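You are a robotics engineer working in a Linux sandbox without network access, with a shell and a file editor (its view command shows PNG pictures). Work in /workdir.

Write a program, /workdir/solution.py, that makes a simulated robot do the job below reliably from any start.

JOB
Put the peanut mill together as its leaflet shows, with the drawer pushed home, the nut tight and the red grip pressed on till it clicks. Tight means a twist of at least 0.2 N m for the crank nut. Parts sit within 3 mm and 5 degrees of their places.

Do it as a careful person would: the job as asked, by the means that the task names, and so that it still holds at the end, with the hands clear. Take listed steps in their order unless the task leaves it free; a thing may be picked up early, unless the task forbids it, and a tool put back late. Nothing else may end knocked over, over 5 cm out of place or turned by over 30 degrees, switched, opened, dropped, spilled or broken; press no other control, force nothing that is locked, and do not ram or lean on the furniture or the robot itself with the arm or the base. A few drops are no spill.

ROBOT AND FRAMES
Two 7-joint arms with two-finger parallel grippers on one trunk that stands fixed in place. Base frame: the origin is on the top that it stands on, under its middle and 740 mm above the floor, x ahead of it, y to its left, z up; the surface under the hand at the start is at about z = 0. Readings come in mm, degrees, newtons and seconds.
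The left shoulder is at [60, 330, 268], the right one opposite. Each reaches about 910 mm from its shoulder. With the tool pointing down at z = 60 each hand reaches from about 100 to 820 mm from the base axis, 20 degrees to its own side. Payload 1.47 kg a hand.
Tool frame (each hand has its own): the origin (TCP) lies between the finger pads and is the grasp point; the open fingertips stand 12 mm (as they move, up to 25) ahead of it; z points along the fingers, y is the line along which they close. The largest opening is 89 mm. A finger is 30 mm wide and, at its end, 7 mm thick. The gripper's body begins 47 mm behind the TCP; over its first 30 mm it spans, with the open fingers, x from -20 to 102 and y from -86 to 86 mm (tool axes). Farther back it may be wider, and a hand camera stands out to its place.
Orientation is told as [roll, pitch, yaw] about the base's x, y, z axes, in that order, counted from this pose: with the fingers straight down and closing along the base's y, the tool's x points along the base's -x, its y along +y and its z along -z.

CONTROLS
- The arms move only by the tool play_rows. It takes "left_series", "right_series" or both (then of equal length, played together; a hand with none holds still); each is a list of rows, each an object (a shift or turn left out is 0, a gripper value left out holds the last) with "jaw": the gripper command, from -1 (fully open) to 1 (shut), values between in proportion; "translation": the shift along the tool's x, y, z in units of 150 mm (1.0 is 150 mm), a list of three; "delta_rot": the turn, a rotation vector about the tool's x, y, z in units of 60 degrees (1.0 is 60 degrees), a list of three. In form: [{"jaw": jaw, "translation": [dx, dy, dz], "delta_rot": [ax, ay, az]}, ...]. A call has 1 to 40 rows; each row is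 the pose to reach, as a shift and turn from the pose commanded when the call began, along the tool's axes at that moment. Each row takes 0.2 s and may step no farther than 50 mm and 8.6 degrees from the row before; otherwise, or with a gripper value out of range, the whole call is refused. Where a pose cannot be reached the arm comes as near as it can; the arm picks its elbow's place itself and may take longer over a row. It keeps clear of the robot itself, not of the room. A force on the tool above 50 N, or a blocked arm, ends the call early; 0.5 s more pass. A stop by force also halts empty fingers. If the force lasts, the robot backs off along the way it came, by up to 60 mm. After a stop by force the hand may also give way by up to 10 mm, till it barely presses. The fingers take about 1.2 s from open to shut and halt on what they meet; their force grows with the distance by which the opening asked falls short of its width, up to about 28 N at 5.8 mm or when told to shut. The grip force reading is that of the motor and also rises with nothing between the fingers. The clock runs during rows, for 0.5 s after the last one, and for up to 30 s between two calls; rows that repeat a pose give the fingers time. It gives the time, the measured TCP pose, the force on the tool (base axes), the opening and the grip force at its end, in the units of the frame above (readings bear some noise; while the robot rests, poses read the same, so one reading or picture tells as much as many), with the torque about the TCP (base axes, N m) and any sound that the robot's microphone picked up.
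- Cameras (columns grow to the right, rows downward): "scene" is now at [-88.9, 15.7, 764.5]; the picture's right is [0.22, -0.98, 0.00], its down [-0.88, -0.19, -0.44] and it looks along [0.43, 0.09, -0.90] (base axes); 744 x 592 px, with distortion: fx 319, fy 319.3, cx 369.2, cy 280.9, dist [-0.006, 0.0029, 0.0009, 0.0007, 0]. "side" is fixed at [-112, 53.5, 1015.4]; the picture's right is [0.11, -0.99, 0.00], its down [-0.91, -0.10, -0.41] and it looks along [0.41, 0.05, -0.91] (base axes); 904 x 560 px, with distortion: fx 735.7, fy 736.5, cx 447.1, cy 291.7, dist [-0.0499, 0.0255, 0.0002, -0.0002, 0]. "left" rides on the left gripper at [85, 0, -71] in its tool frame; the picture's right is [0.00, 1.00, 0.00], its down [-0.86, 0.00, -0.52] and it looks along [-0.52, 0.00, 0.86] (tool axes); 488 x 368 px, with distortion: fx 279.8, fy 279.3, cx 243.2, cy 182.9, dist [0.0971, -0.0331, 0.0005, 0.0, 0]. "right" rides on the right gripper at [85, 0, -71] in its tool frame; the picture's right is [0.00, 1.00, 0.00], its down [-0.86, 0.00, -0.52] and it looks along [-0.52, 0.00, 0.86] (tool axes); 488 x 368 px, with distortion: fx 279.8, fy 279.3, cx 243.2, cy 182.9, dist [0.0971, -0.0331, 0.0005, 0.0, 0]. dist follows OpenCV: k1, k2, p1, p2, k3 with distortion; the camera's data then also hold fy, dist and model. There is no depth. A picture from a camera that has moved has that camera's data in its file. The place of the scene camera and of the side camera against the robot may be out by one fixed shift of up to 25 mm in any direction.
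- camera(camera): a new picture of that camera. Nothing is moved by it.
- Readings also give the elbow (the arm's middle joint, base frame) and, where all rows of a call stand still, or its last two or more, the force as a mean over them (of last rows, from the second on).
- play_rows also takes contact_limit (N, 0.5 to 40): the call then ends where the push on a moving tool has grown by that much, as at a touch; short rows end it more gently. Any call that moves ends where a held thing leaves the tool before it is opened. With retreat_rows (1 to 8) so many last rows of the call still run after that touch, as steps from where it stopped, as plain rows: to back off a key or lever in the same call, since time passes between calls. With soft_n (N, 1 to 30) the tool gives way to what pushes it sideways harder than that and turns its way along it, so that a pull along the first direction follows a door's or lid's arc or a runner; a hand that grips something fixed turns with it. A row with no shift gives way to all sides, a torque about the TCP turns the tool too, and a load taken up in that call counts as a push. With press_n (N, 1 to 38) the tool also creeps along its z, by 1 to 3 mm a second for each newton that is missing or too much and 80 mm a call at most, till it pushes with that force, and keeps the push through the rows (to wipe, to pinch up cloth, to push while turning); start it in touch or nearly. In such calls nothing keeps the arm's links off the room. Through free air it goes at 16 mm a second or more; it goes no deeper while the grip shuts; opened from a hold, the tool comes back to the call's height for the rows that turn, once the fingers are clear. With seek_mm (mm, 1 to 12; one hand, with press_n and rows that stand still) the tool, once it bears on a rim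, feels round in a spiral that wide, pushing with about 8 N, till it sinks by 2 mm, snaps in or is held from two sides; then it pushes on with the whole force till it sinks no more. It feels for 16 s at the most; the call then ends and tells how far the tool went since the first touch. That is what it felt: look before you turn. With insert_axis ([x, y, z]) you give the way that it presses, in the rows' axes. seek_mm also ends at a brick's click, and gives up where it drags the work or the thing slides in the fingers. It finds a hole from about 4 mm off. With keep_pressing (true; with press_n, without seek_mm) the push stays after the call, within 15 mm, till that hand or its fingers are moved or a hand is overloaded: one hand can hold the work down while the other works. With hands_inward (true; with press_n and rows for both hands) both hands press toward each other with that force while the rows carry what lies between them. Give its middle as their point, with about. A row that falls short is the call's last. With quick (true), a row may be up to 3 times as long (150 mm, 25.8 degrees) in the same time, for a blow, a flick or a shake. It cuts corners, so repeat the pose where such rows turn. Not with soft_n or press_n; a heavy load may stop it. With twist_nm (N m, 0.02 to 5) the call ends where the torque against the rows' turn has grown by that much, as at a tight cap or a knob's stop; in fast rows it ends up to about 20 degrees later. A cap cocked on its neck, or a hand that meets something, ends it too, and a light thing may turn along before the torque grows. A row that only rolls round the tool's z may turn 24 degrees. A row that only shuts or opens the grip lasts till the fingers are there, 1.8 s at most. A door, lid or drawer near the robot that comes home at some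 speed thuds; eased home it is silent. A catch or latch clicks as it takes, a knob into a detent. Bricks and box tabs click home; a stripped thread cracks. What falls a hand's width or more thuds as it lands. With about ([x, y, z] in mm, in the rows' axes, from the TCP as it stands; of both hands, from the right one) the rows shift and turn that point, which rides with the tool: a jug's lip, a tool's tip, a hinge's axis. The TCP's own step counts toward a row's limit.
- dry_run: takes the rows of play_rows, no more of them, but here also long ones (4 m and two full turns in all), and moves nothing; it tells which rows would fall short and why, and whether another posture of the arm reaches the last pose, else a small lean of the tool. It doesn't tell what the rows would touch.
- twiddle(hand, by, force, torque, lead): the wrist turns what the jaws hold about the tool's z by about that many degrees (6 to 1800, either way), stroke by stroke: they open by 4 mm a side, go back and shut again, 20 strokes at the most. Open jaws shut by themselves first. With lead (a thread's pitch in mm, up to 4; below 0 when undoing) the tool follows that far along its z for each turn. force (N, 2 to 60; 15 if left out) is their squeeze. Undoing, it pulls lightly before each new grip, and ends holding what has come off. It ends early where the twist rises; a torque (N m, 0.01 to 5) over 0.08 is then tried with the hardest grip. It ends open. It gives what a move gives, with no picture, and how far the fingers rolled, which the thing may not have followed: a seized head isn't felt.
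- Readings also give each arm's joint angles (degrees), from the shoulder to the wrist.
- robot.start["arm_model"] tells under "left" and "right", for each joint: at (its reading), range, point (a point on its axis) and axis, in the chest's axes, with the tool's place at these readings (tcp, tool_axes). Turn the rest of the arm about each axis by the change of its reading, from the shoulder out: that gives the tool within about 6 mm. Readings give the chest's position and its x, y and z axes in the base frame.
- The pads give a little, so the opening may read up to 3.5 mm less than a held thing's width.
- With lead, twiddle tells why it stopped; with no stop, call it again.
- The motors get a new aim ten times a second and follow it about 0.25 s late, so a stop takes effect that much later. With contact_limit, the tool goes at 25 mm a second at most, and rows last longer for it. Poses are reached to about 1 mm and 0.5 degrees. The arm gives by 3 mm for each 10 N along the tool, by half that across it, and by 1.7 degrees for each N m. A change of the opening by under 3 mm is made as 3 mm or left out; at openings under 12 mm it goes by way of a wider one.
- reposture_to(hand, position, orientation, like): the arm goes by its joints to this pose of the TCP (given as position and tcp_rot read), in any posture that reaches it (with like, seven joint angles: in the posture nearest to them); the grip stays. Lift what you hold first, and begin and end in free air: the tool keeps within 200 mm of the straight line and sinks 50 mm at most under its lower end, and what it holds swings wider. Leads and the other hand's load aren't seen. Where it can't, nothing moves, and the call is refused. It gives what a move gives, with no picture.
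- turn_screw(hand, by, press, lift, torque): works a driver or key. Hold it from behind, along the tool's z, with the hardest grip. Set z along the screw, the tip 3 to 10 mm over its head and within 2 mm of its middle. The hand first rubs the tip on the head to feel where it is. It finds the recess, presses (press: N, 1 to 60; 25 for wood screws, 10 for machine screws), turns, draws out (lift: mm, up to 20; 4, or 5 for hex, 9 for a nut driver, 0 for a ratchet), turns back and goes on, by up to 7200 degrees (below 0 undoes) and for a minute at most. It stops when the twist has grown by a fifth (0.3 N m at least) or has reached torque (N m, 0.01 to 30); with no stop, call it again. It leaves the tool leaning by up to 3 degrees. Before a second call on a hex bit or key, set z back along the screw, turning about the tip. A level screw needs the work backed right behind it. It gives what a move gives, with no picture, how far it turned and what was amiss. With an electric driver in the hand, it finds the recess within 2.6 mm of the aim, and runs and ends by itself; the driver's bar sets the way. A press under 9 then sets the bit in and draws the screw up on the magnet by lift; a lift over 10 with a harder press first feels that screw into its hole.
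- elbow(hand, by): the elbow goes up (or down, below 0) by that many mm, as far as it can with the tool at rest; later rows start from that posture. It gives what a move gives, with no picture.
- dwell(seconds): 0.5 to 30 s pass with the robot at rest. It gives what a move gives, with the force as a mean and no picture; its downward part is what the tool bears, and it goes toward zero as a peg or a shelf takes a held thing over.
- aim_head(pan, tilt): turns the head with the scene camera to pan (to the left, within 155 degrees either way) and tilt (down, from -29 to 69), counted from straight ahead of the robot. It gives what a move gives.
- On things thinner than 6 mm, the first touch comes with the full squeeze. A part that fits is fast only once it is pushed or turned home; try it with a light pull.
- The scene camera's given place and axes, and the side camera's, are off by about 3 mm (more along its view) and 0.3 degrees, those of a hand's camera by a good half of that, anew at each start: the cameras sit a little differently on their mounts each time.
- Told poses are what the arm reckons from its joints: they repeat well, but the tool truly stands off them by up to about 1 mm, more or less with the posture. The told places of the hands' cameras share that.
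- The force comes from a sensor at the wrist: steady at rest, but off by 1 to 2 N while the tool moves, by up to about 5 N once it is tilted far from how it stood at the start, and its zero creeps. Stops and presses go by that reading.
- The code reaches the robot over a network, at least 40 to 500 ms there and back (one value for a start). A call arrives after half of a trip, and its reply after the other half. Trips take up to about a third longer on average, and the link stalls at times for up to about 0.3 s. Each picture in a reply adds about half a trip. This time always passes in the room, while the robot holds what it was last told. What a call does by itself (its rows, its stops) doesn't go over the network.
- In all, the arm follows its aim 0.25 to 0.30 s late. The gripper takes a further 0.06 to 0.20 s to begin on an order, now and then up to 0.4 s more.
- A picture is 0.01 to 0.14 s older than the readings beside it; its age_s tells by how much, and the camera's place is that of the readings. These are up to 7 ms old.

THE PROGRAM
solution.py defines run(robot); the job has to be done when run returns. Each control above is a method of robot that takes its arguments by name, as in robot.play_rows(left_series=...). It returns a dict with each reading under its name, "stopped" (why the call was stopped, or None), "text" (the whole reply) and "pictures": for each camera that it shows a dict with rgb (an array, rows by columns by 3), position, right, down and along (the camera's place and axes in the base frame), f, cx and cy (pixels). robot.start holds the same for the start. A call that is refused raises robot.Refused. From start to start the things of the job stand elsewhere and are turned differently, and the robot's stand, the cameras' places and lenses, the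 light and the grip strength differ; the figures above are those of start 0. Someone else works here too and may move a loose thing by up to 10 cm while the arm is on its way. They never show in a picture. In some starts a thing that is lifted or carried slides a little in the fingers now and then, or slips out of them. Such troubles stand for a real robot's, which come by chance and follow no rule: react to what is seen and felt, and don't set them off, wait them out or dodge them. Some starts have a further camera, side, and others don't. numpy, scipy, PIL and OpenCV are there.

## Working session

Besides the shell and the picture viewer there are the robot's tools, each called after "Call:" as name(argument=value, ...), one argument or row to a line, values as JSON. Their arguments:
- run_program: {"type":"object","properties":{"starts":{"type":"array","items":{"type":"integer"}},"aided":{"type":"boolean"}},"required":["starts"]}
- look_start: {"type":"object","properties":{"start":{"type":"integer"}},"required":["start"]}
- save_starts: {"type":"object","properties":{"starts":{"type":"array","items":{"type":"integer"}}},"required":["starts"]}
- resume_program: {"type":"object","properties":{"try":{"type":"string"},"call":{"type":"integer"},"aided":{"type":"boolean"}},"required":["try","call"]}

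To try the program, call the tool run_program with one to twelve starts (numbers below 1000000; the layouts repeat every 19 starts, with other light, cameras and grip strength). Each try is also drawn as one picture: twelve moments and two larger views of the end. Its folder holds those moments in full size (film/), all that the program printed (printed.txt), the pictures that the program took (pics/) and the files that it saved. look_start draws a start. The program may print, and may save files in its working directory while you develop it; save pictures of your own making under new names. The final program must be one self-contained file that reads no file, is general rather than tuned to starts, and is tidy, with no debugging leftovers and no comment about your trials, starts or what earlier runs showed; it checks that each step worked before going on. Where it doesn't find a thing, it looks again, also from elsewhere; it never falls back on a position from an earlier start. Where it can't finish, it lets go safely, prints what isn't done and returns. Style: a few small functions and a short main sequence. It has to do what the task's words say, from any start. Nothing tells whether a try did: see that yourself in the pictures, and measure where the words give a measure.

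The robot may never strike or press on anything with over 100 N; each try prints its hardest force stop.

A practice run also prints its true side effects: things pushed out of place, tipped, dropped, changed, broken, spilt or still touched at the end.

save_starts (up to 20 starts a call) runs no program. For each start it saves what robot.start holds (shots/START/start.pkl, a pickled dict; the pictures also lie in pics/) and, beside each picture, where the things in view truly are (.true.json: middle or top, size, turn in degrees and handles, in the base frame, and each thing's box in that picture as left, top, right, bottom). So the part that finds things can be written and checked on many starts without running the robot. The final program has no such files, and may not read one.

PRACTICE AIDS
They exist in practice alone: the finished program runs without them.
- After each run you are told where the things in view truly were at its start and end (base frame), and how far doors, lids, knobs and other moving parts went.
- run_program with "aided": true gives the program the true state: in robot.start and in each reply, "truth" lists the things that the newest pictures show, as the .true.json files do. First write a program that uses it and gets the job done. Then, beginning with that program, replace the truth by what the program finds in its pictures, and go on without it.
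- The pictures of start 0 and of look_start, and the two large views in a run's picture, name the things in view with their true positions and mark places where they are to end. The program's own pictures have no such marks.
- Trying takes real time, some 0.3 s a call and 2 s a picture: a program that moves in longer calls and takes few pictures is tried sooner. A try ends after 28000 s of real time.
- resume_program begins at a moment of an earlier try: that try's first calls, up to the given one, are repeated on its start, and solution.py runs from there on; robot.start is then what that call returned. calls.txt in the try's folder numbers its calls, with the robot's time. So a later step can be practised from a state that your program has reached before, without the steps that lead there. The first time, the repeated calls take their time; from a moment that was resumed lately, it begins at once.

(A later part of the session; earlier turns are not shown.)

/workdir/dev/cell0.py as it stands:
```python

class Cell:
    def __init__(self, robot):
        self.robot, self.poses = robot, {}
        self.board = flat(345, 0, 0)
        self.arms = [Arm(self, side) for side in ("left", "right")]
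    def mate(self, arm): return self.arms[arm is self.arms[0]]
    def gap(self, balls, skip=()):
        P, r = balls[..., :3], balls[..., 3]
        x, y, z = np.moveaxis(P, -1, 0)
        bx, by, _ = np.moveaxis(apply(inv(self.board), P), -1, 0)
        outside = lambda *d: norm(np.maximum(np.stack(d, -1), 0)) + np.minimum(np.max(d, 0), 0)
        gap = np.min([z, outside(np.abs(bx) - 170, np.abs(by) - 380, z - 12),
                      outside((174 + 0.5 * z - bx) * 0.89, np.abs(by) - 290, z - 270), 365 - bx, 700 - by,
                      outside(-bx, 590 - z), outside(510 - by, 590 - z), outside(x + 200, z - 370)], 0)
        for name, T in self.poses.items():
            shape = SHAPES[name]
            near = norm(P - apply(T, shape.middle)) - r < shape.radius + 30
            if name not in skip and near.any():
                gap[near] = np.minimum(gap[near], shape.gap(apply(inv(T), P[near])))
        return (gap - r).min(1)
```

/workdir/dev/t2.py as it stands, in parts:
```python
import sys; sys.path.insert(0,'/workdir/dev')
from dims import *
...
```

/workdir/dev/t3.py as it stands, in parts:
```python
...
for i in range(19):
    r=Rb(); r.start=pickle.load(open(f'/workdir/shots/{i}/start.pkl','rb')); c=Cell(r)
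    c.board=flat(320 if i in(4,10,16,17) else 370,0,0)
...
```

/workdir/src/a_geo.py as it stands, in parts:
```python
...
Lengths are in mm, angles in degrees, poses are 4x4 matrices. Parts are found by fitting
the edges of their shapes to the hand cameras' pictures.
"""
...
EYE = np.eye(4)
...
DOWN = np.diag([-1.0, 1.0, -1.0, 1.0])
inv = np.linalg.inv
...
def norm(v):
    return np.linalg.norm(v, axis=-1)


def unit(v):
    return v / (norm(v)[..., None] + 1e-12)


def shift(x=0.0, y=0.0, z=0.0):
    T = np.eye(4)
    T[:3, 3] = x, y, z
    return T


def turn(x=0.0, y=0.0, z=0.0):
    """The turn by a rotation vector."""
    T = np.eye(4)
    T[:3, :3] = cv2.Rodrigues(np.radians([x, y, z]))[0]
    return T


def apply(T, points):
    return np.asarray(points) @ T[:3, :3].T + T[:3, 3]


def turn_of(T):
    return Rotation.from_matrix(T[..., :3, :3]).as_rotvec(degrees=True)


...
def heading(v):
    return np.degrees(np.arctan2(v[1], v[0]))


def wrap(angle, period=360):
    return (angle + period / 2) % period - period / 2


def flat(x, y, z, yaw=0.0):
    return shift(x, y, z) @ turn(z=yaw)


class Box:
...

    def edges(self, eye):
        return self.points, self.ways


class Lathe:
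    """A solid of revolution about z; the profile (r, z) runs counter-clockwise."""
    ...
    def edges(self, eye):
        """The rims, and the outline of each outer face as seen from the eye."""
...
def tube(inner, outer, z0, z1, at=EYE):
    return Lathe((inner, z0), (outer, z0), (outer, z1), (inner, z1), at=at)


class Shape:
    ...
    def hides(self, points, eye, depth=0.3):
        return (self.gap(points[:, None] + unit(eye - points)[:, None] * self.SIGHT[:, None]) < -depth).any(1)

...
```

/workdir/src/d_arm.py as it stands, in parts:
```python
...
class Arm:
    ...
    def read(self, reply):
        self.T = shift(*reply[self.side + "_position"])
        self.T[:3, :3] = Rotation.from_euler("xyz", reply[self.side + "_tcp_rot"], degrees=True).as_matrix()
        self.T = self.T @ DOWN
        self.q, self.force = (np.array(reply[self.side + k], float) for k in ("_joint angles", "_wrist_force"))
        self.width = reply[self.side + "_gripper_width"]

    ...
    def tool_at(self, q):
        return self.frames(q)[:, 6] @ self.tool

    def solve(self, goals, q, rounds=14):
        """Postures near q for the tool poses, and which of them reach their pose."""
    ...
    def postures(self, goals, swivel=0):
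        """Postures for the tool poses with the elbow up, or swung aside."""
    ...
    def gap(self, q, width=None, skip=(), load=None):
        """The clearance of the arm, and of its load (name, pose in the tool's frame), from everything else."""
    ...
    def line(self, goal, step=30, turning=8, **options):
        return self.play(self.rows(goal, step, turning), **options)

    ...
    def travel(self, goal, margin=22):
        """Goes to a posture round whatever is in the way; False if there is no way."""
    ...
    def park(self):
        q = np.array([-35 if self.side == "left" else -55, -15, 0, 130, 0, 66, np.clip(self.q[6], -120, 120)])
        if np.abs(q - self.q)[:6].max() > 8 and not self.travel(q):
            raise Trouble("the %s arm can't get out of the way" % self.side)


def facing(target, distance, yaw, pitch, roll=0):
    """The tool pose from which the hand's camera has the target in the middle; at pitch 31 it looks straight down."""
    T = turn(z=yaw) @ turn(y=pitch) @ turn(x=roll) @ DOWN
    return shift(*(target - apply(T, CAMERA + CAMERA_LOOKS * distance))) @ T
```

```bash
cd /workdir; cat > src/c_vis.py <<'EOF'


# ---------------------------------------------------------------- seeing

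class View:
    """A picture, its camera and its colour gradients."""

    def __init__(self, picture):
        self.rgb = picture["rgb"]
        self.told = shift(*picture["position"])
        self.told[:3, :3] = Rotation.from_matrix(np.array([picture[k] for k in ("right", "down", "along")]).T).as_matrix()
        self.T = self.told
        self.f = np.array([picture["f"], picture.get("fy", picture["f"])])
        self.centre, self.dist = np.array([picture["cx"], picture["cy"]]), picture.get("dist", np.zeros(5))
        self.size = np.array(self.rgb.shape[1::-1])
        light = cv2.GaussianBlur(np.log(self.rgb.astype(np.float32) + 25), (0, 0), 0.7)
        self.slopes = [cv2.Scharr(light, -1, *d, scale=1 / 32) for d in ((1, 0), (0, 1))]

    def project(self, points):
        local = (points - self.T[:3, 3]) @ self.T[:3, :3]
        x, y = (local[..., k] / np.maximum(local[..., 2], 1) for k in (0, 1))
        k1, k2, p1, p2, k3 = self.dist
        r2 = np.minimum(x * x + y * y, 2.2)
        g = 1 + r2 * (k1 + r2 * (k2 + r2 * k3))
        return np.stack([x * g + 2 * p1 * x * y + p2 * (r2 + 2 * x * x),
                         y * g + 2 * p2 * x * y + p1 * (r2 + 2 * y * y)], -1) * self.f + self.centre

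    def frames(self, pixels):
        return ((pixels > 3) & (pixels < self.size - 4)).all(-1)

    def outline(self, points, ways):
        """Pixels of edge points, their normals in the picture and the edge's length there per mm."""
        pixels = self.project(points)
        along = self.project(points + ways) - pixels
        return pixels, unit(along)[:, ::-1] * (1, -1), norm(along)

    def crossings(self, pixels, normals, reach):
        """The edges met along each normal: their distances and weights."""
        t = np.arange(-reach, reach + 0.1, 0.5)
        at = (pixels[:, None] + normals[:, None] * t[:, None]).astype(np.float32)
        gx, gy = (cv2.remap(g, at, None, cv2.INTER_CUBIC) for g in self.slopes)
        nx, ny = normals.T[..., None, None]
        across, along = norm(gx * nx + gy * ny), norm(gy * nx - gx * ny)[:, 1:-1]
        a, b, c = across[:, :-2], across[:, 1:-1], across[:, 2:]
        peak = (b > a) & (b >= c)
        weight = peak * b * b / (b * b + 0.05 ** 2) * np.exp(-(2 * along / (b + 1e-6)) ** 2)
        return t[1:-1] + peak * 0.25 * (a - c) / np.minimum(a - 2 * b + c, -1e-9), weight
EOF
cat > dev/dims.py <<'EOF'
import sys,pickle; sys.path.insert(0,'/workdir/dev')
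exec(open('/workdir/src/a_geo.py').read()+open('/workdir/src/c_vis.py').read())
from scipy.spatial import cKDTree
np.set_printoptions(precision=2,suppress=True,linewidth=170)
def overlay(v,sh,T,size=380,color=(0,255,0),crop=None):
    P,D=sh.edges(apply(inv(T),v.T[:3,3])); uv=v.project(apply(T,P)); c=(uv.min(0)+uv.max(0))/2
    half=max((uv.max(0)-uv.min(0)).max()/2+6,20); S=size/(2*half)
    M=np.array([[S,0,-(c[0]-half)*S],[0,S,-(c[1]-half)*S]])
    im=cv2.warpAffine(v.rgb[:,:,::-1],M,(size,size),flags=cv2.INTER_CUBIC); im=(255*(im/255.)**0.7).astype(np.uint8)
    for p in uv@M[:,:2].T+M[:,2]: cv2.circle(im,(int(round(p[0]*8)),int(round(p[1]*8))),7,color,-1,cv2.LINE_AA,3)
    return im
def sheet(ims,cols,name='/workdir/v/m.png'):
    ims=list(ims)
    while len(ims)%cols: ims.append(ims[0]*0)
    cv2.imwrite(name,np.vstack([np.hstack(ims[k:k+cols]) for k in range(0,len(ims),cols)]))
def body(h,hy,w,base,lid,top,co,ci,ct,hole,seat,bo,bi,bz,B):
    return Shape(Box((-B,B),(-B,B),(0,base)),Box((-h,-w),(-hy,hy),(base,lid)),Box((w,h),(-hy,hy),(base,lid)),Box((-w,w),(hy-6,hy),(base,lid)),
      Box((-h,h),(-hy,hy),(lid,top)),tube(ci,co,top,ct),tube(0,hole,top-1,seat),tube(bi,bo,top-1,bz))
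def drawer(w,t,f,b,h,W,F,H,r0,r1,k,K,kz):
    return Shape(Box((-w,-w+t),(f,b),(0,h)),Box((w-t,w),(f,b),(0,h)),Box((-w,w),(b-t,b),(0,h)),Box((-w,w),(f,f+t),(0,h)),
      Box((-W,W),(F,f),(0,H)),Lathe((0,-F),(r0,-F),(r0,k),(r1,k),(r1,K),(0,K),at=shift(z=kz)@turn(90)))
def ring(ro,ri,h): return Shape(tube(ri,ro,0,h))
def guide(ro,ri,h,h0,ho,hi,hh,s): return Shape(tube(ri,ro,0,h),tube(hi,ho,h0,hh),*[Box((-s,s),(ho,ri),(h0,h),turn(z=a)) for a in (0,120,240)])
def hopper(ri,r0,z0,R,Ri,z1,H,zi): return Shape(Lathe((ri,0),(r0,0),(r0,z0),(R,z1),(R,H),(Ri,H),(Ri,zi),(ri,z0)))
def spindle(p,z0,c0,z1,c1,z2,s,z3,x,z4,t,H): return Shape(Lathe((0,0),(p,0),(p,z0),(c0,z0),(c0,z1),(c1,z2),(s,z2),(s,z3),(x,z3),(x,z4),(t,z4),(t,H),(0,H)))
def crank(ro,ri,hh,L,w,h,pr,px,H): return Shape(tube(ri,ro,0,hh),Box((ro-2,L),(-w,w),(0,h)),tube(0,pr,h,H,shift(px)))
def nut(ro,ri,h): return Shape(tube(ri,ro,0,h))
def grip(r0,z0,r1,z1,z2,r2,H): return Shape(Lathe((0,0),(r0,0),(r0,z0),(r1,z1),(r1,z2),(r2,H),(0,H)))
D=dict(body=dict(h=50,hy=50,w=29,base=10,lid=57,top=68,co=35.5,ci=26.8,ct=76,hole=17.5,seat=68,bo=8.7,bi=4.8,bz=68.1,B=70),
drawer=dict(w=27,t=4,f=-32,b=58,h=38,W=35,F=-39,H=43,r0=4,r1=10,k=49,K=58,kz=21),ring=dict(ro=26,ri=19.5,h=22),
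guide=dict(ro=54.5,ri=43,h=10,h0=5,ho=11,hi=6.8,hh=20.5,s=3.5),hopper=dict(ri=26.8,r0=31,z0=14,R=50,Ri=47.5,z1=46,H=56,zi=46),
spindle=dict(p=4,z0=9,c0=16,z1=12,c1=8,z2=31,s=6,z3=89,x=4.6,z4=101,t=2.8,H=113),crank=dict(ro=10.5,ri=4.6,hh=12,L=79,w=7,h=8,pr=3.5,px=72,H=24),
nut=dict(ro=14,ri=3.8,h=14),grip=dict(r0=11,z0=17,r1=14,z1=23,z2=30,r2=8,H=36))
def twist(x): return shift(*x[:3])@turn(*x[3:])
def load():
    shots=pickle.load(open('/workdir/runs/007_start1/shots.pkl','rb'))
    V=[(n,side,View(c)) for n,side,c,T,P in shots]; POSE={s[0]:s[4] for s in shots}
    POSE['grip']=shift(228,24,25)@turn(z=125)@turn(y=82)@shift(z=-18)
    return V,POSE
if __name__=='__main__':
    V,POSE=load(); LENS={'left':EYE,'right':EYE}; own={}
    names=list(D); idx={}; n=12
    for k in names: idx[k]=n; n+=6+len(D[k])
    nv=n; n+=3*len(V); E=np.zeros((len(V),3))
    for it,sig in enumerate([4,3,3,2,2,1.5,1.2,1,.8,.7,.7,.7,.6,.6]):
        H=np.zeros((n,n)); g=np.zeros(n); sc={}
        S={k:globals()[k](**D[k]) for k in names}
        dS={k:[globals()[k](**{**D[k],p:D[k][p]+.1}) for p in D[k]] if it>2 else [] for k in names}
        for iv,(k,side,v) in enumerate(V):
            v.T=shift(*E[iv])@v.told@LENS[side]; T=POSE[k]; eye=apply(inv(T),v.T[:3,3]); P,W=S[k].edges(eye)
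            uv,N,ln=v.outline(apply(T,P),W@T[:3,:3].T); ok=v.frames(uv); P,W,uv,N=P[ok],W[ok],uv[ok],N[ok]
            t,w=v.crossings(uv,N,int(3*sig)+2); w=w*np.exp(-.5*(t/sig)**2); r=(w*t).sum(1)/(w.sum(1)+1e-9); w=w.sum(1); w=w/(w+.3)
            sc.setdefault(k,[]).append(w.mean())
            J=np.zeros((len(P),n)); f=lambda X:((v.project(X)-uv)*N).sum(1)/.1
            for j in range(6):
                d=twist(np.eye(6)[j]*.1); J[:,idx[k]+j]=f(apply(T@d,P))
                J[:,6*(side=='right')+j]=f(apply(v.T@inv(d)@inv(v.T)@T,P))
                if j<3: J[:,nv+3*iv+j]=f(apply(inv(d)@T,P))
            for j,s in enumerate(dS[k]):
                fo=[(o,*o.edges(apply(o.back,eye))) for o in s.solids]
                Q=np.vstack([apply(o.at,p) for o,p,_ in fo]); U=np.vstack([u@o.at[:3,:3].T for o,_,u in fo])
                _,i=cKDTree(np.c_[Q,U*4]).query(np.c_[P,W*4]); d=Q[i]-P; d-=W*(d*W).sum(1)[:,None]; d[norm(d)>.25]=0
                J[:,idx[k]+6+j]=f(apply(T,P+d))
            H+=J.T@(J*w[:,None]); g+=J.T@(w*r)
        pr=np.full(n,1.0); pr[nv:]=300; g[nv:]-=300*E.ravel()
        for k in names:
            if k!='grip':
                i=idx[k]; pr[i+2:i+5]=1e4; pr[i+5]=1 if k in('body','drawer','guide','crank') else 1e4
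        pr[idx['drawer']+6+3]=1e5
        x=np.linalg.solve(H+np.diag(pr),g)
        for j,s in enumerate(LENS): LENS[s]=LENS[s]@twist(x[6*j:6*j+6])
        E+=x[nv:].reshape(-1,3)
        for k in names:
            POSE[k]=POSE[k]@twist(x[idx[k]:idx[k]+6])
            for j,p in enumerate(D[k]): D[k][p]+=x[idx[k]+6+j]
        print(it,{k:round(np.mean(s),2) for k,s in sc.items()})
    for s,T in LENS.items(): print(s,T[:3,3],turn_of(T))
    print('view err',E.std(0))
    for k in names: print(k,POSE[k][:3,3],{p:float(round(x,1)) for p,x in D[k].items()})
    pickle.dump((D,POSE,LENS,[v.T for _,_,v in V]),open('/workdir/dev/fit1.pkl','wb'))
    ims=[]
    for k in names:
        vs=[v for n_,_,v in V if n_==k]
        ims+=[overlay(vs[i],globals()[k](**D[k]),POSE[k]) for i in ((1,3,7,2) if k=='body' else (1,3))]
    sheet(ims,5)
EOF
time python3 dev/dims.py 2>&1 | sed 's/np.float64//g' | tail -16
```

```text
10 {'body': (0.59), 'drawer': (0.48), 'guide': (0.56), 'hopper': (0.57), 'ring': (0.55), 'spindle': (0.5), 'crank': (0.52), 'nut': (0.55), 'grip': (0.51)}
11 {'body': (0.59), 'drawer': (0.48), 'guide': (0.56), 'hopper': (0.58), 'ring': (0.56), 'spindle': (0.5), 'crank': (0.52), 'nut': (0.55), 'grip': (0.51)}
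12 {'body': (0.55), 'drawer': (0.45), 'guide': (0.53), 'hopper': (0.54), 'ring': (0.51), 'spindle': (0.48), 'crank': (0.49), 'nut': (0.52), 'grip': (0.49)}
13 {'body': (0.55), 'drawer': (0.45), 'guide': (0.53), 'hopper': (0.54), 'ring': (0.51), 'spindle': (0.48), 'crank': (0.49), 'nut': (0.52), 'grip': (0.49)}
left [-0.04 -0.43 -5.4 ] [0.01 0.24 0.08]
right [-0.05  0.09 -0.97] [-0.05 -0.12  0.17]
view err [0.11 0.14 0.07]
body [331.61  31.34  11.86] {'h': 50.3, 'hy': 50.4, 'w': 29.5, 'base': 10.8, 'lid': 56.1, 'top': 66.7, 'co': 36.2, 'ci': 26.8, 'ct': 75.9, 'hole': 18.3, 'seat': 66.2, 'bo': 8.9, 'bi': 4.8, 'bz': 66.8, 'B': 70.6}
drawer [245.18 262.15  12.58] {'w': 27.8, 't': 3.0, 'f': -31.4, 'b': 58.0, 'h': 39.6, 'W': 35.3, 'F': -38.1, 'H': 43.2, 'r0': 3.9, 'r1': 8.7, 'k': 49.6, 'K': 55.9, 'kz': 22.0}
ring [ 213.89 -299.97   12.  ] {'ro': 25.8, 'ri': 18.8, 'h': 21.8}
guide [435.74 179.44  11.95] {'ro': 55.3, 'ri': 44.1, 'h': 10.7, 'h0': 7.7, 'ho': 11.8, 'hi': 7.9, 'hh': 21.0, 's': 3.8}
hopper [400.9  316.47  11.98] {'ri': 27.1, 'r0': 31.2, 'z0': 12.8, 'R': 50.6, 'Ri': 47.7, 'z1': 46.7, 'H': 55.9, 'zi': 46.9}
spindle [ 462.67 -185.3    12.53] {'p': 5.4, 'z0': 9.5, 'c0': 16.5, 'z1': 9.9, 'c1': 7.5, 'z2': 33.9, 's': 6.0, 'z3': 90.5, 'x': 4.7, 'z4': 101.0, 't': 2.5, 'H': 112.8}
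crank [ 409.41 -264.23   11.99] {'ro': 11.3, 'ri': 4.6, 'hh': 12.6, 'L': 78.5, 'w': 7.3, 'h': 8.7, 'pr': 3.7, 'px': 69.3, 'H': 23.8}
nut [ 328.35 -118.05   12.02] {'ro': 13.5, 'ri': 4.1, 'h': 14.5}
grip [238.45   9.64  23.44] {'r0': 10.6, 'z0': 16.7, 'r1': 13.8, 'z1': 23.3, 'z2': 30.3, 'r2': 7.7, 'H': 36.2}
real	0m33.154s
user	0m57.901s
sys	0m0.960s
```

View /workdir/v/m.png

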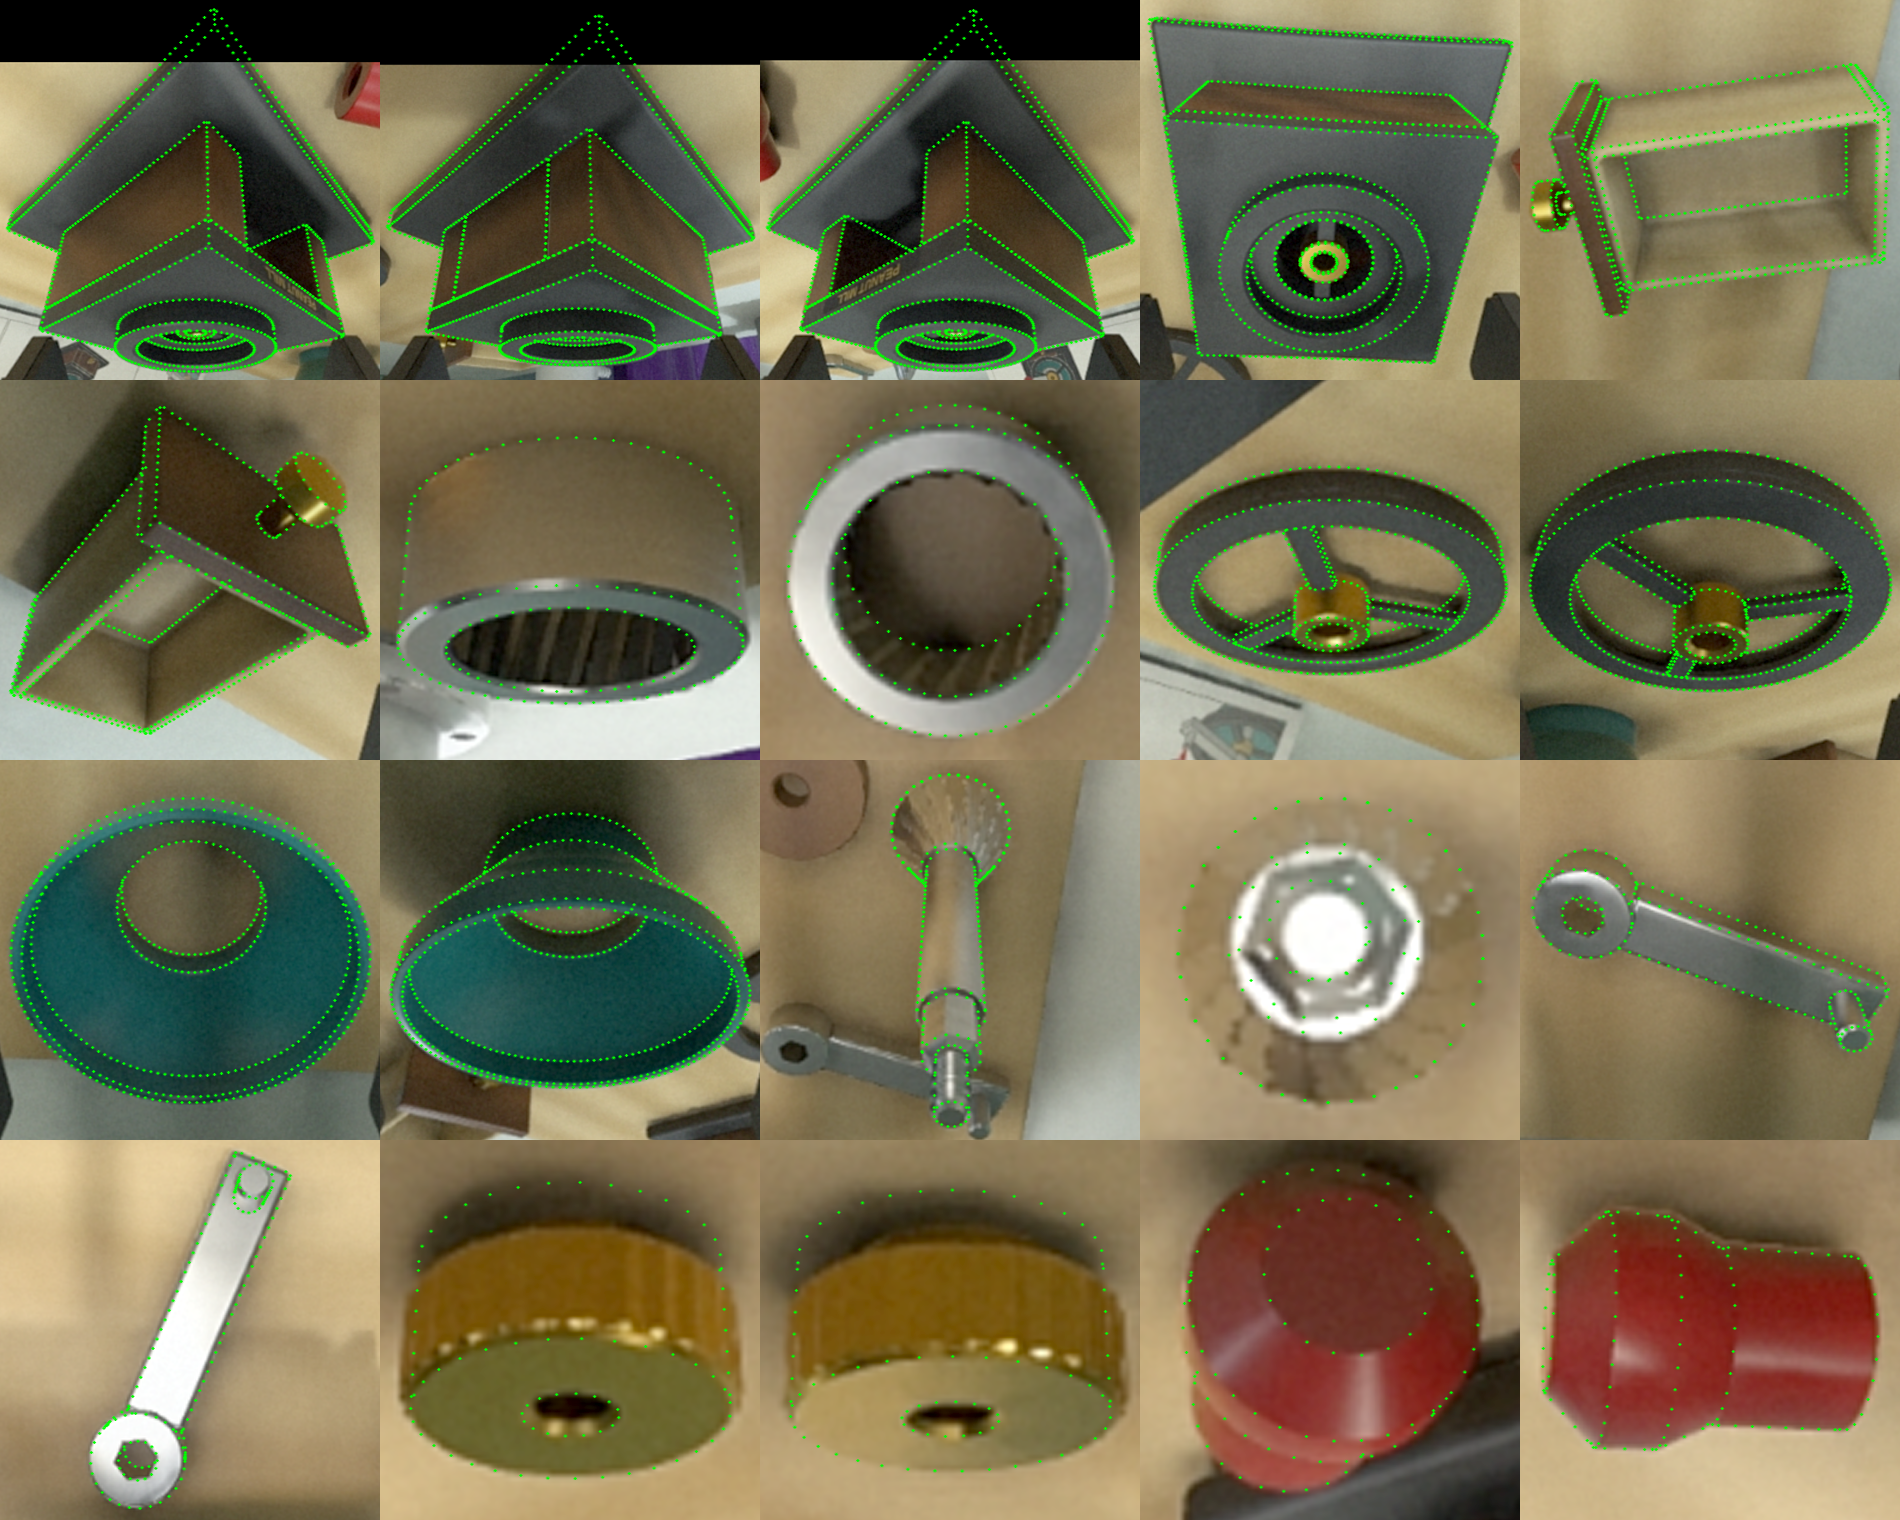

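```bash
cd /workdir; python3 - <<'EOF'
s=open('src/c_vis.py').read()
a=s.index("        light = cv2"); b=s.index("    def project")
s=s[:a]+'''        image = self.rgb.astype(np.float32)
        sharp, level = cv2.GaussianBlur(image, (0, 0), 0.7), cv2.GaussianBlur(image, (0, 0), 5) + 25
        self.slopes = [cv2.Scharr(sharp, -1, *d, scale=1 / 32) / level for d in ((1, 0), (0, 1))]

'''+s[b:]
open('src/c_vis.py','w').write(s)
EOF
cat > dev/fing.py <<'EOF'
from dims import *
def tool(s,side):
    T=shift(*s[side+'_position']); T[:3,:3]=Rotation.from_euler('xyz',s[side+'_tcp_rot'],degrees=True).as_matrix(); return T@DOWN
def fingers(a,b,tip,w,t): return Shape(Box((-b,a),(w,w+t),(tip-38,tip)),Box((-b,a),(-w-t,-w),(tip-38,tip)))
F=dict(a=15,b=15,tip=12,w=44.4,t=7)
V=[]
for i in range(19):
    s=pickle.load(open(f'/workdir/shots/{i}/start.pkl','rb'))
    for side in('left','right'):
        v=View(s['pictures'][side]); v.told=inv(tool(s,side))@v.told; v.T=v.told; V.append(v)
print(np.mean([v.told for v in V],0),np.std([v.told[:3,3] for v in V],0))
ims=[]
for v in V[:6]:
    P,D=fingers(**F).edges(v.T[:3,3]); uv=v.project(P); im=cv2.resize(v.rgb[200:,:,::-1],None,fx=2,fy=2,interpolation=cv2.INTER_CUBIC); im=(255*(im/255.)**0.5).astype(np.uint8)
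    for p in (uv-(0,200))*2+.5: cv2.circle(im,(int(round(p[0]*8)),int(round(p[1]*8))),7,(0,255,0),-1,cv2.LINE_AA,3)
    ims.append(im)
sheet(ims,2)
EOF
cd dev; python3 fing.py
```

```text
[[  0.    -0.86  -0.52  84.35]
 [  1.     0.    -0.     0.3 ]
 [  0.    -0.52   0.86 -71.  ]
 [  0.     0.     0.     1.  ]] [0.33 0.31 0.98]
```

View /workdir/v/m.png

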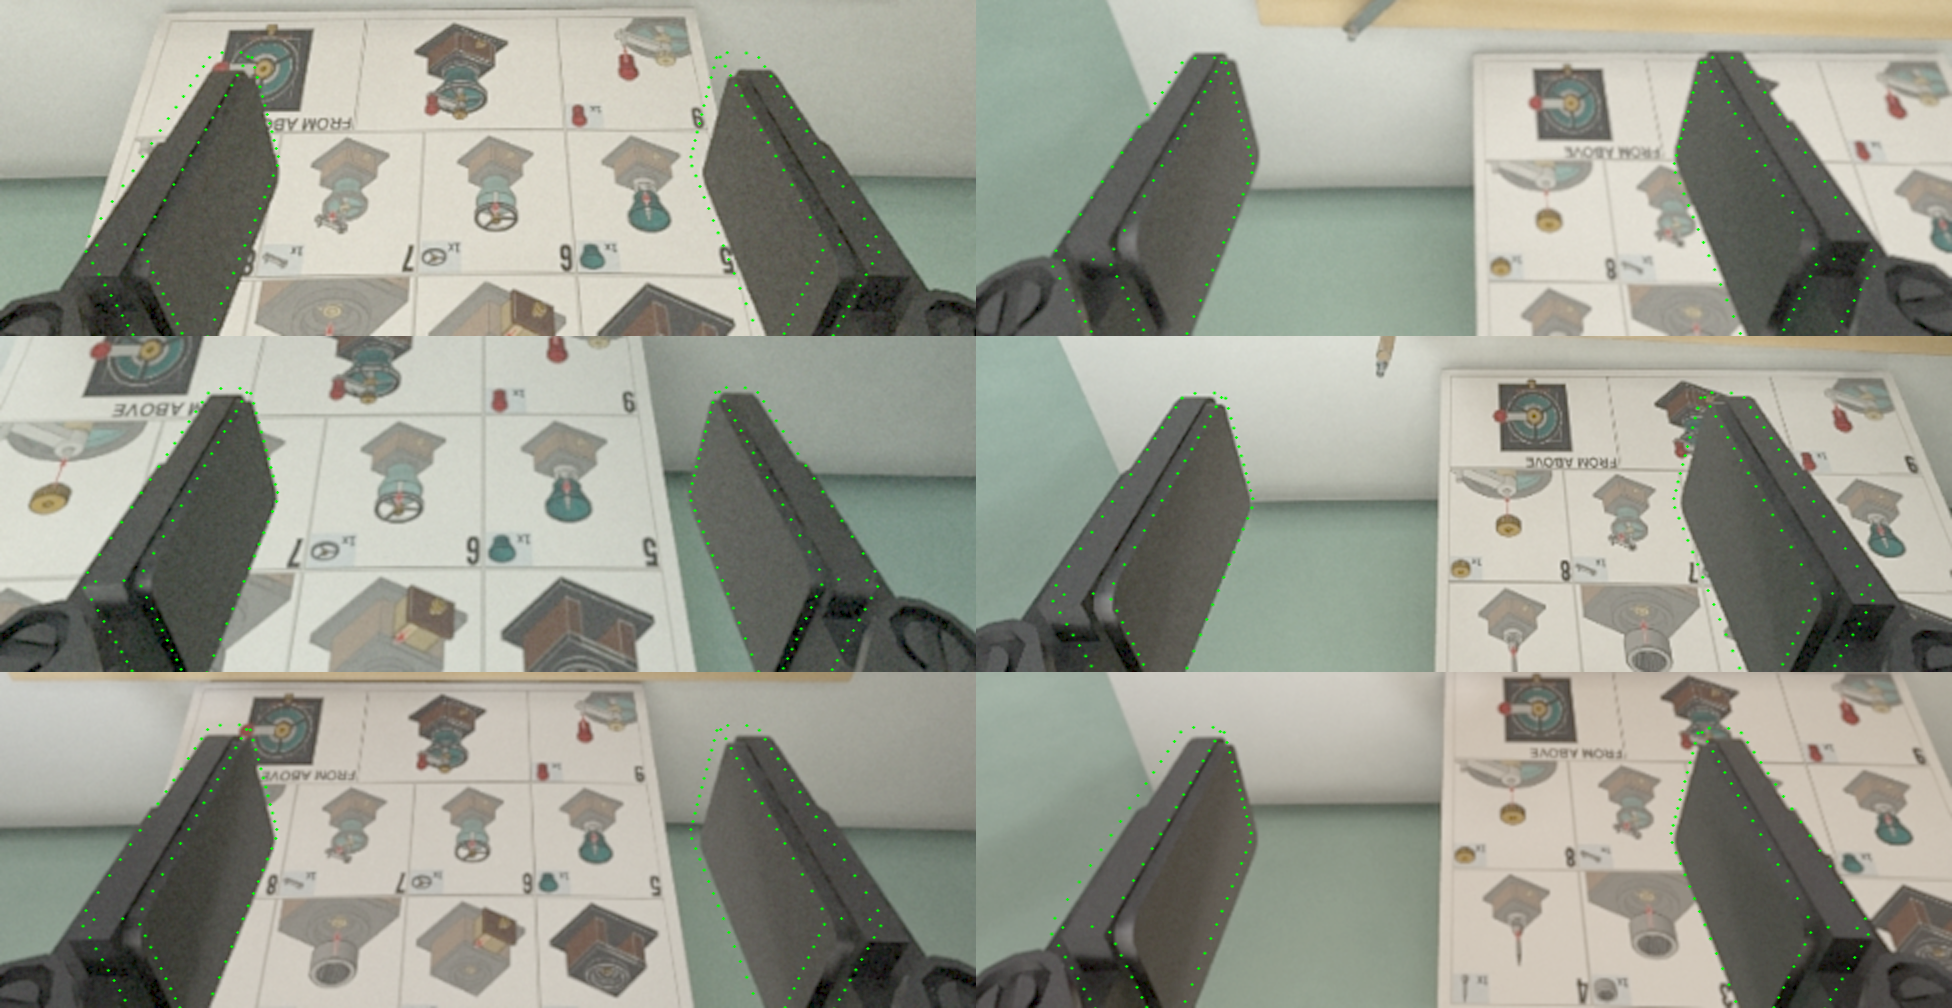

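```bash
cd /workdir; cat > src/b_parts.py <<'EOF'


# ---------------------------------------------------------------- the parts (z up when assembled)

SHAPES = {
    "body": Shape(Box((-70, 70), (-70, 70), (0, 10.3)), Box((-50, -29.2), (-50, 50), (10.3, 56)),
                  Box((29.2, 50), (-50, 50), (10.3, 56)), Box((-50, 50), (42, 50), (10.3, 56)),
                  Box((-50, 50), (-50, 50), (56, 66)), tube(26.7, 36, 66, 76), tube(0, 18.1, 65, 66),
                  tube(4.8, 8.8, 65, 66.4)),
    "hopper": Shape(Lathe((26.8, 0), (30.8, 0), (30.8, 12.8), (50, 46.6), (50, 56), (47.3, 56), (47.3, 46.8), (26.8, 12.8))),
    "guide": Shape(tube(43.7, 54.6, 0, 10.5), tube(7.6, 11.6, 7, 20.7),
                   *[Box((-3.7, 3.7), (11, 44), (7, 10.5), turn(z=a)) for a in (0, 120, 240)]),
    "drawer": Shape(Box((-27.5, -24.5), (-31, 58), (0, 39.7)), Box((24.5, 27.5), (-31, 58), (0, 39.7)),
                    Box((-27.5, 27.5), (55, 58), (0, 39.7)), Box((-27.5, 27.5), (-31, 58), (0, 3)),
                    Box((-35, 35), (-38, -31), (0, 43)),
                    Lathe((0, 38), (3.9, 38), (3.9, 49.3), (8.8, 49.3), (8.8, 56.5), (0, 56.5), at=shift(z=22) @ turn(90))),
    "ring": Shape(tube(18.9, 26, 0, 22)),
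    "stand": Shape(tube(4.8, 18, 0, 11)),
    "crank": Shape(tube(4.6, 11.1, 0, 12.4), Box((9, 78.5), (-7.1, 7.1), (0, 8.4)), tube(0, 3.6, 8.4, 24, shift(69.5))),
    "spindle": Shape(Lathe((0, 0), (4, 0), (4, 9.5), (16, 9.5), (7.5, 34), (6, 34), (6, 90.7), (4.7, 90.7), (4.7, 101),
                           (2.6, 101), (2.6, 113), (0, 113))),
    "grip": Shape(Lathe((3.8, 0), (10.6, 0), (10.6, 16.7), (13.9, 23.3), (13.9, 30.2), (7.7, 36), (0, 36), (0, 16), (3.8, 16))),
    "nut": Shape(Lathe((3.8, 0), (9, 0), (9, 4), (13.7, 4), (13.7, 14.2), (3.8, 14.2))),
    "board": Shape(Box((-170, 170), (-380, 380), (0, 12))),
}
BOARD_TOP = 12
ROUND = ("hopper", "ring", "stand", "spindle", "grip", "nut")
# The ways in which each thing can rest: turns from upright.
STANCES = {
    "body": [EYE], "stand": [EYE],
    "hopper": [EYE, turn(y=180), turn(y=68)],
    "guide": [EYE, turn(y=167)],
    "drawer": [EYE, turn(y=90), turn(y=-90), turn(y=180), turn(x=-90)],
    "ring": [EYE, turn(y=90)],
    "crank": [EYE, turn(x=90), turn(x=-90), turn(y=-9) @ turn(x=180)],
    "spindle": [EYE, turn(y=97)],
    "grip": [EYE, turn(y=82), turn(y=180)],
    "nut": [EYE, turn(y=180), turn(y=90)],
}


def resting(name, stance):
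    """The pose of a thing that rests on z = 0 with its middle over the origin."""
    shape = SHAPES[name]
    x, y, _ = apply(stance, shape.middle)
    return shift(-x, -y, -apply(stance, shape.points)[:, 2].min()) @ stance
EOF
python3 - <<'EOF'
s=open('src/a_geo.py').read()
a=s.index("    def edges(self, eye):\n        \"\"\"Points on the edges")
s=s[:a]+'''    def edges(self, eye, every=1):
        """Points on the edges that the eye sees, and the edges' directions there."""
        found = [(s, *s.edges(apply(s.back, eye))) for s in self.solids]
        points = np.vstack([apply(s.at, p) for s, p, _ in found])[::every]
        ways = np.vstack([w @ s.at[:3, :3].T for s, _, w in found])[::every]
        seen = ~self.hides(points, eye)
        return points[seen], ways[seen]

    def sketch(self, eye):
        """A few of the edges, as seen from about the eye's direction."""
        key = tuple(np.round(6 * unit(eye - self.middle)))
        if key not in self.seen:
            self.seen[key] = self.edges(self.middle + 50 * np.array(key), 1 + len(self.points) // 110)
        return self.seen[key]
'''
open('src/a_geo.py','w').write(s)
s=open('src/c_vis.py').read()
s=s.replace('''for d in ((1, 0), (0, 1))]
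''','''for d in ((1, 0), (0, 1))]
        self.shade = np.full(image.shape[:2], 1e4, np.float32)
''')
s=s.replace('''    def frames(self, pixels):
        return ((pixels > 3) & (pixels < self.size - 4)).all(-1)
''','''    def depth(self, points):
        return (points - self.T[:3, 3]) @ self.T[:3, 2]

    def block(self, balls):
        """Notes where balls (x, y, z, radius) are in the way."""
        balls = balls[self.depth(balls[:, :3]) > balls[:, 3] + 10]
        balls = balls[np.argsort(-self.depth(balls[:, :3]))]
        for pixel, depth, radius in zip(self.project(balls[:, :3]), self.depth(balls[:, :3]), balls[:, 3]):
            cv2.circle(self.shade, [int(c) for c in pixel.round()], int(self.f[0] * radius / depth * 1.15 + 2), depth, -1)

    def shows(self, points):
        pixels, depth = self.project(points), self.depth(points)
        u, v = np.moveaxis(np.clip(pixels, 0, self.size - 1).astype(int), -1, 0)
        return ((pixels > 3) & (pixels < self.size - 4)).all(-1) & (depth > 20) & (depth < self.shade[v, u])
''')
s+='''
    def edge_maps(self, spread, known):
        """For 8 directions, how clearly an edge passes near each pixel; and which pixels are still unexplained."""
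        gx, gy = self.slopes
        a, b = (gx * gx - gy * gy).sum(-1), 2 * (gx * gy).sum(-1)
        energy, angle = np.hypot(a, b), np.degrees(np.arctan2(b, a)) / 2
        disc = cv2.getStructuringElement(cv2.MORPH_ELLIPSE, (2 * spread + 1,) * 2)
        strength = energy / (energy + 0.035 ** 2)
        maps = np.array([cv2.dilate(strength * np.exp(-(wrap(angle - 22.5 * k, 180) / 22) ** 2), disc) for k in range(8)])
        usable = (self.shade > 5e3).astype(np.uint8)
        for shape, T in known:
            if (self.depth(apply(T, shape.hull)) > 20).all():
                cv2.fillConvexPoly(usable, cv2.convexHull(self.project(apply(T, shape.points)).astype(np.int32)), 0)
        usable[[0, -1]] = usable[:, [0, -1]] = 0
        usable = cv2.erode(usable, disc)
        return ((maps - 0.6 * maps.mean(0)) * usable).astype(np.float32), usable


def fit(shape, T, views, doubt=(3, 3, 3, 5, 5, 5), blur=3.0, axes=EYE, others=()):
    """Fits a shape's edges to the views, from the pose T on.

    doubt tells how far off T may be along and about the axes, blur how far off its edges may look (mm).
    Returns the pose, the share of its edges that were found, and how many edge points were in view.
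    """
    frame = shift(*apply(T, shape.middle)) @ turn(*turn_of(axes))
    start, stiffness, x = T, 1 / np.array(doubt, float) ** 2, np.zeros(6)
    for k, sigma in enumerate(np.geomspace(blur, 0.3, 8)):
        if k in (0, 4):
            sights = [(v, *visible_edges(shape, T, v, others)) for v in views]
            sights = [s for s in sights if len(s[1]) > 3]
        H, g, found, count = np.diag(stiffness), -stiffness * x, 0, 0
        for view, points, ways in sights:
            points = apply(T, points)
            pixels, normals, length = view.outline(points, ways @ T[:3, :3].T)
            scale = view.f[0] / view.depth(points).mean()
            wide = max(0.7, sigma * scale)
            t, weight = view.crossings(pixels, normals, int(2.5 * wide) + 2)
            weight *= np.exp(-0.5 * (t / wide) ** 2)
            miss, weight = (weight * t).sum(1) / (weight.sum(1) + 1e-9), weight.sum(1)
            weight, size = weight / (weight + 0.3), np.minimum(length, 2)
            pull = np.stack([((view.project(points + a) - pixels) * normals).sum(1) for a in frame[:3, :3].T], 1)
            J = np.c_[pull, np.radians(np.cross(apply(inv(frame), points) - x[:3], pull))]
            H, g = H + J.T @ (J * (weight * size)[:, None]) / 4, g + J.T @ (weight * size * miss) / 4
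            found, count = found + (weight * size).sum(), count + size.sum()
        x += np.linalg.solve(H, g)
        T = frame @ shift(*x[:3]) @ turn(*x[3:]) @ inv(frame) @ start
    return T, found / (count + 1e-9), count


def visible_edges(shape, T, view, others):
    if not view.shows(apply(T, shape.hull)).any():
        return (), ()
    eye = view.T[:3, 3]
    points, ways = shape.edges(apply(inv(T), eye))
    seen = view.shows(apply(T, points))
    for other, at in others:
        if norm(apply(at, other.middle) - apply(T, shape.middle)) < other.radius + shape.radius + 60:
            seen[seen] = ~other.hides(apply(inv(at) @ T, points[seen]), apply(inv(at), eye), 0)
    return points[seen], ways[seen]


def sweep(shape, rest, yaws, tiles, grid, views, maps):
    """Scores the shape, resting as given, at each yaw and at each grid point of each tile."""
    scores = np.zeros((len(tiles), len(yaws), len(grid)))
    for i, tile in enumerate(tiles):
        poses = [flat(*tile, yaw) @ rest for yaw in yaws]
        total, count, full = np.zeros((3, len(yaws), len(grid)))
        for view, (strength, usable) in zip(views, maps):
            if (np.abs(view.project(apply(poses[0], shape.hull)) - view.size / 2) > view.size / 2).any(1).all():
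                continue
            drawn = [(T, *shape.sketch(apply(inv(T), view.T[:3, 3]))) for T in poses]
            points, ways = np.vstack([apply(T, p) for T, p, _ in drawn]), np.vstack([w @ T[:3, :3].T for T, _, w in drawn])
            pixels, normals, _ = view.outline(points, ways)
            slide = np.stack([view.project(points + a) - pixels for a in EYE[:2, :3]], 2).astype(np.float32)
            at = pixels.astype(np.float32)[..., None] + slide @ grid.T + 0.5
            u, v = (np.clip(at[:, k], 0, view.size[k] - 1).astype(np.int32) for k in (0, 1))
            cell = v * view.size[0] + u
            kind = np.round(heading(normals.T) / 22.5).astype(np.int32) % 8 * usable.size
            starts = np.cumsum([0] + [len(p) for _, p, _ in drawn[:-1]])
            total += np.add.reduceat(strength.take(cell + kind[:, None]), starts)
            count += np.add.reduceat(usable.take(cell), starts, dtype=np.int32)
            full = np.maximum(full, len(points) / len(yaws))
        scores[i] = total / (count + 0.7 * full + 1)
    return scores
'''
open('src/c_vis.py','w').write(s)
EOF
cat > dev/build.sh <<'EOF'
#!/bin/bash
# usage: build.sh extra files...
cd /workdir; cat src/*.py "$@" > solution.py
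EOF
chmod +x dev/build.sh
cat > dev/x_survey.py <<'EOF'
import pickle,time
def run(robot):
    cell=Cell(robot); L,R=cell.arms; shots=[]; cell.board=flat(330,20,0)
    for a in cell.arms: a.line(shift(-20,0,235-a.T[2,3])@a.T)
    for arm,s in ((L,1),(R,-1)):
        for x,y,yaw in ((290,100,0),(290,330,20),(420,330,170),(420,100,180)):
            c=[facing(np.array([x+dx,s*y,12]),d,s*(yaw+dy),p) for d in (320,290) for dx in (0,30) for dy in(0,25) for p in (18,28)]
            q,ok=arm.postures(np.array(c)); g=arm.gap(q); ok&=g>15
            if not ok.any():
                cell.mate(arm).park(); q,ok=arm.postures(np.array(c)); ok&=arm.gap(q)>15
            if not ok.any(): print('no view',x,y,g.round()); continue
            i=np.argmax(ok)
            if not arm.travel(q[i]):
                cell.mate(arm).park()
                if not arm.travel(q[i]): print('no way',x,y); continue
            r=robot.camera(camera=arm.side)
            shots.append((arm.side,r['pictures'][arm.side],arm.T,[(a.q,a.width) for a in cell.arms]))
            print(i,end=' ')
    pickle.dump((robot.start,shots),open('shots.pkl','wb'))
EOF
sed -i 's/700 - by/760 - by/; s/outside(510 - by, 590 - z)/outside(520 - by, 590 - z)/' dev/cell0.py
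sed -i 's/q = np.array(\[-35 if self.side == "left" else -55, -15, 0, 130, 0, 66,/q = np.array([-25 if self.side == "left" else -45, -20, 0, 145, 0, 55,/' src/d_arm.py
dev/build.sh dev/cell0.py dev/x_survey.py; python3 -c "
import solution as s,pickle,numpy as np
class R: start=pickle.load(open('shots/0/start.pkl','rb'))
c=s.Cell(R); print(c.arms[0].tool_at(np.array([-25,-20,0,145,0,55,0])).round(2))"
```

```text
[[[ 9.1000e-01  4.2000e-01  0.0000e+00  3.7716e+02]
  [ 4.2000e-01 -9.1000e-01 -0.0000e+00  4.7780e+02]
  [-0.0000e+00  0.0000e+00 -1.0000e+00  1.8148e+02]
  [ 0.0000e+00  0.0000e+00  0.0000e+00  1.0000e+00]]]
```

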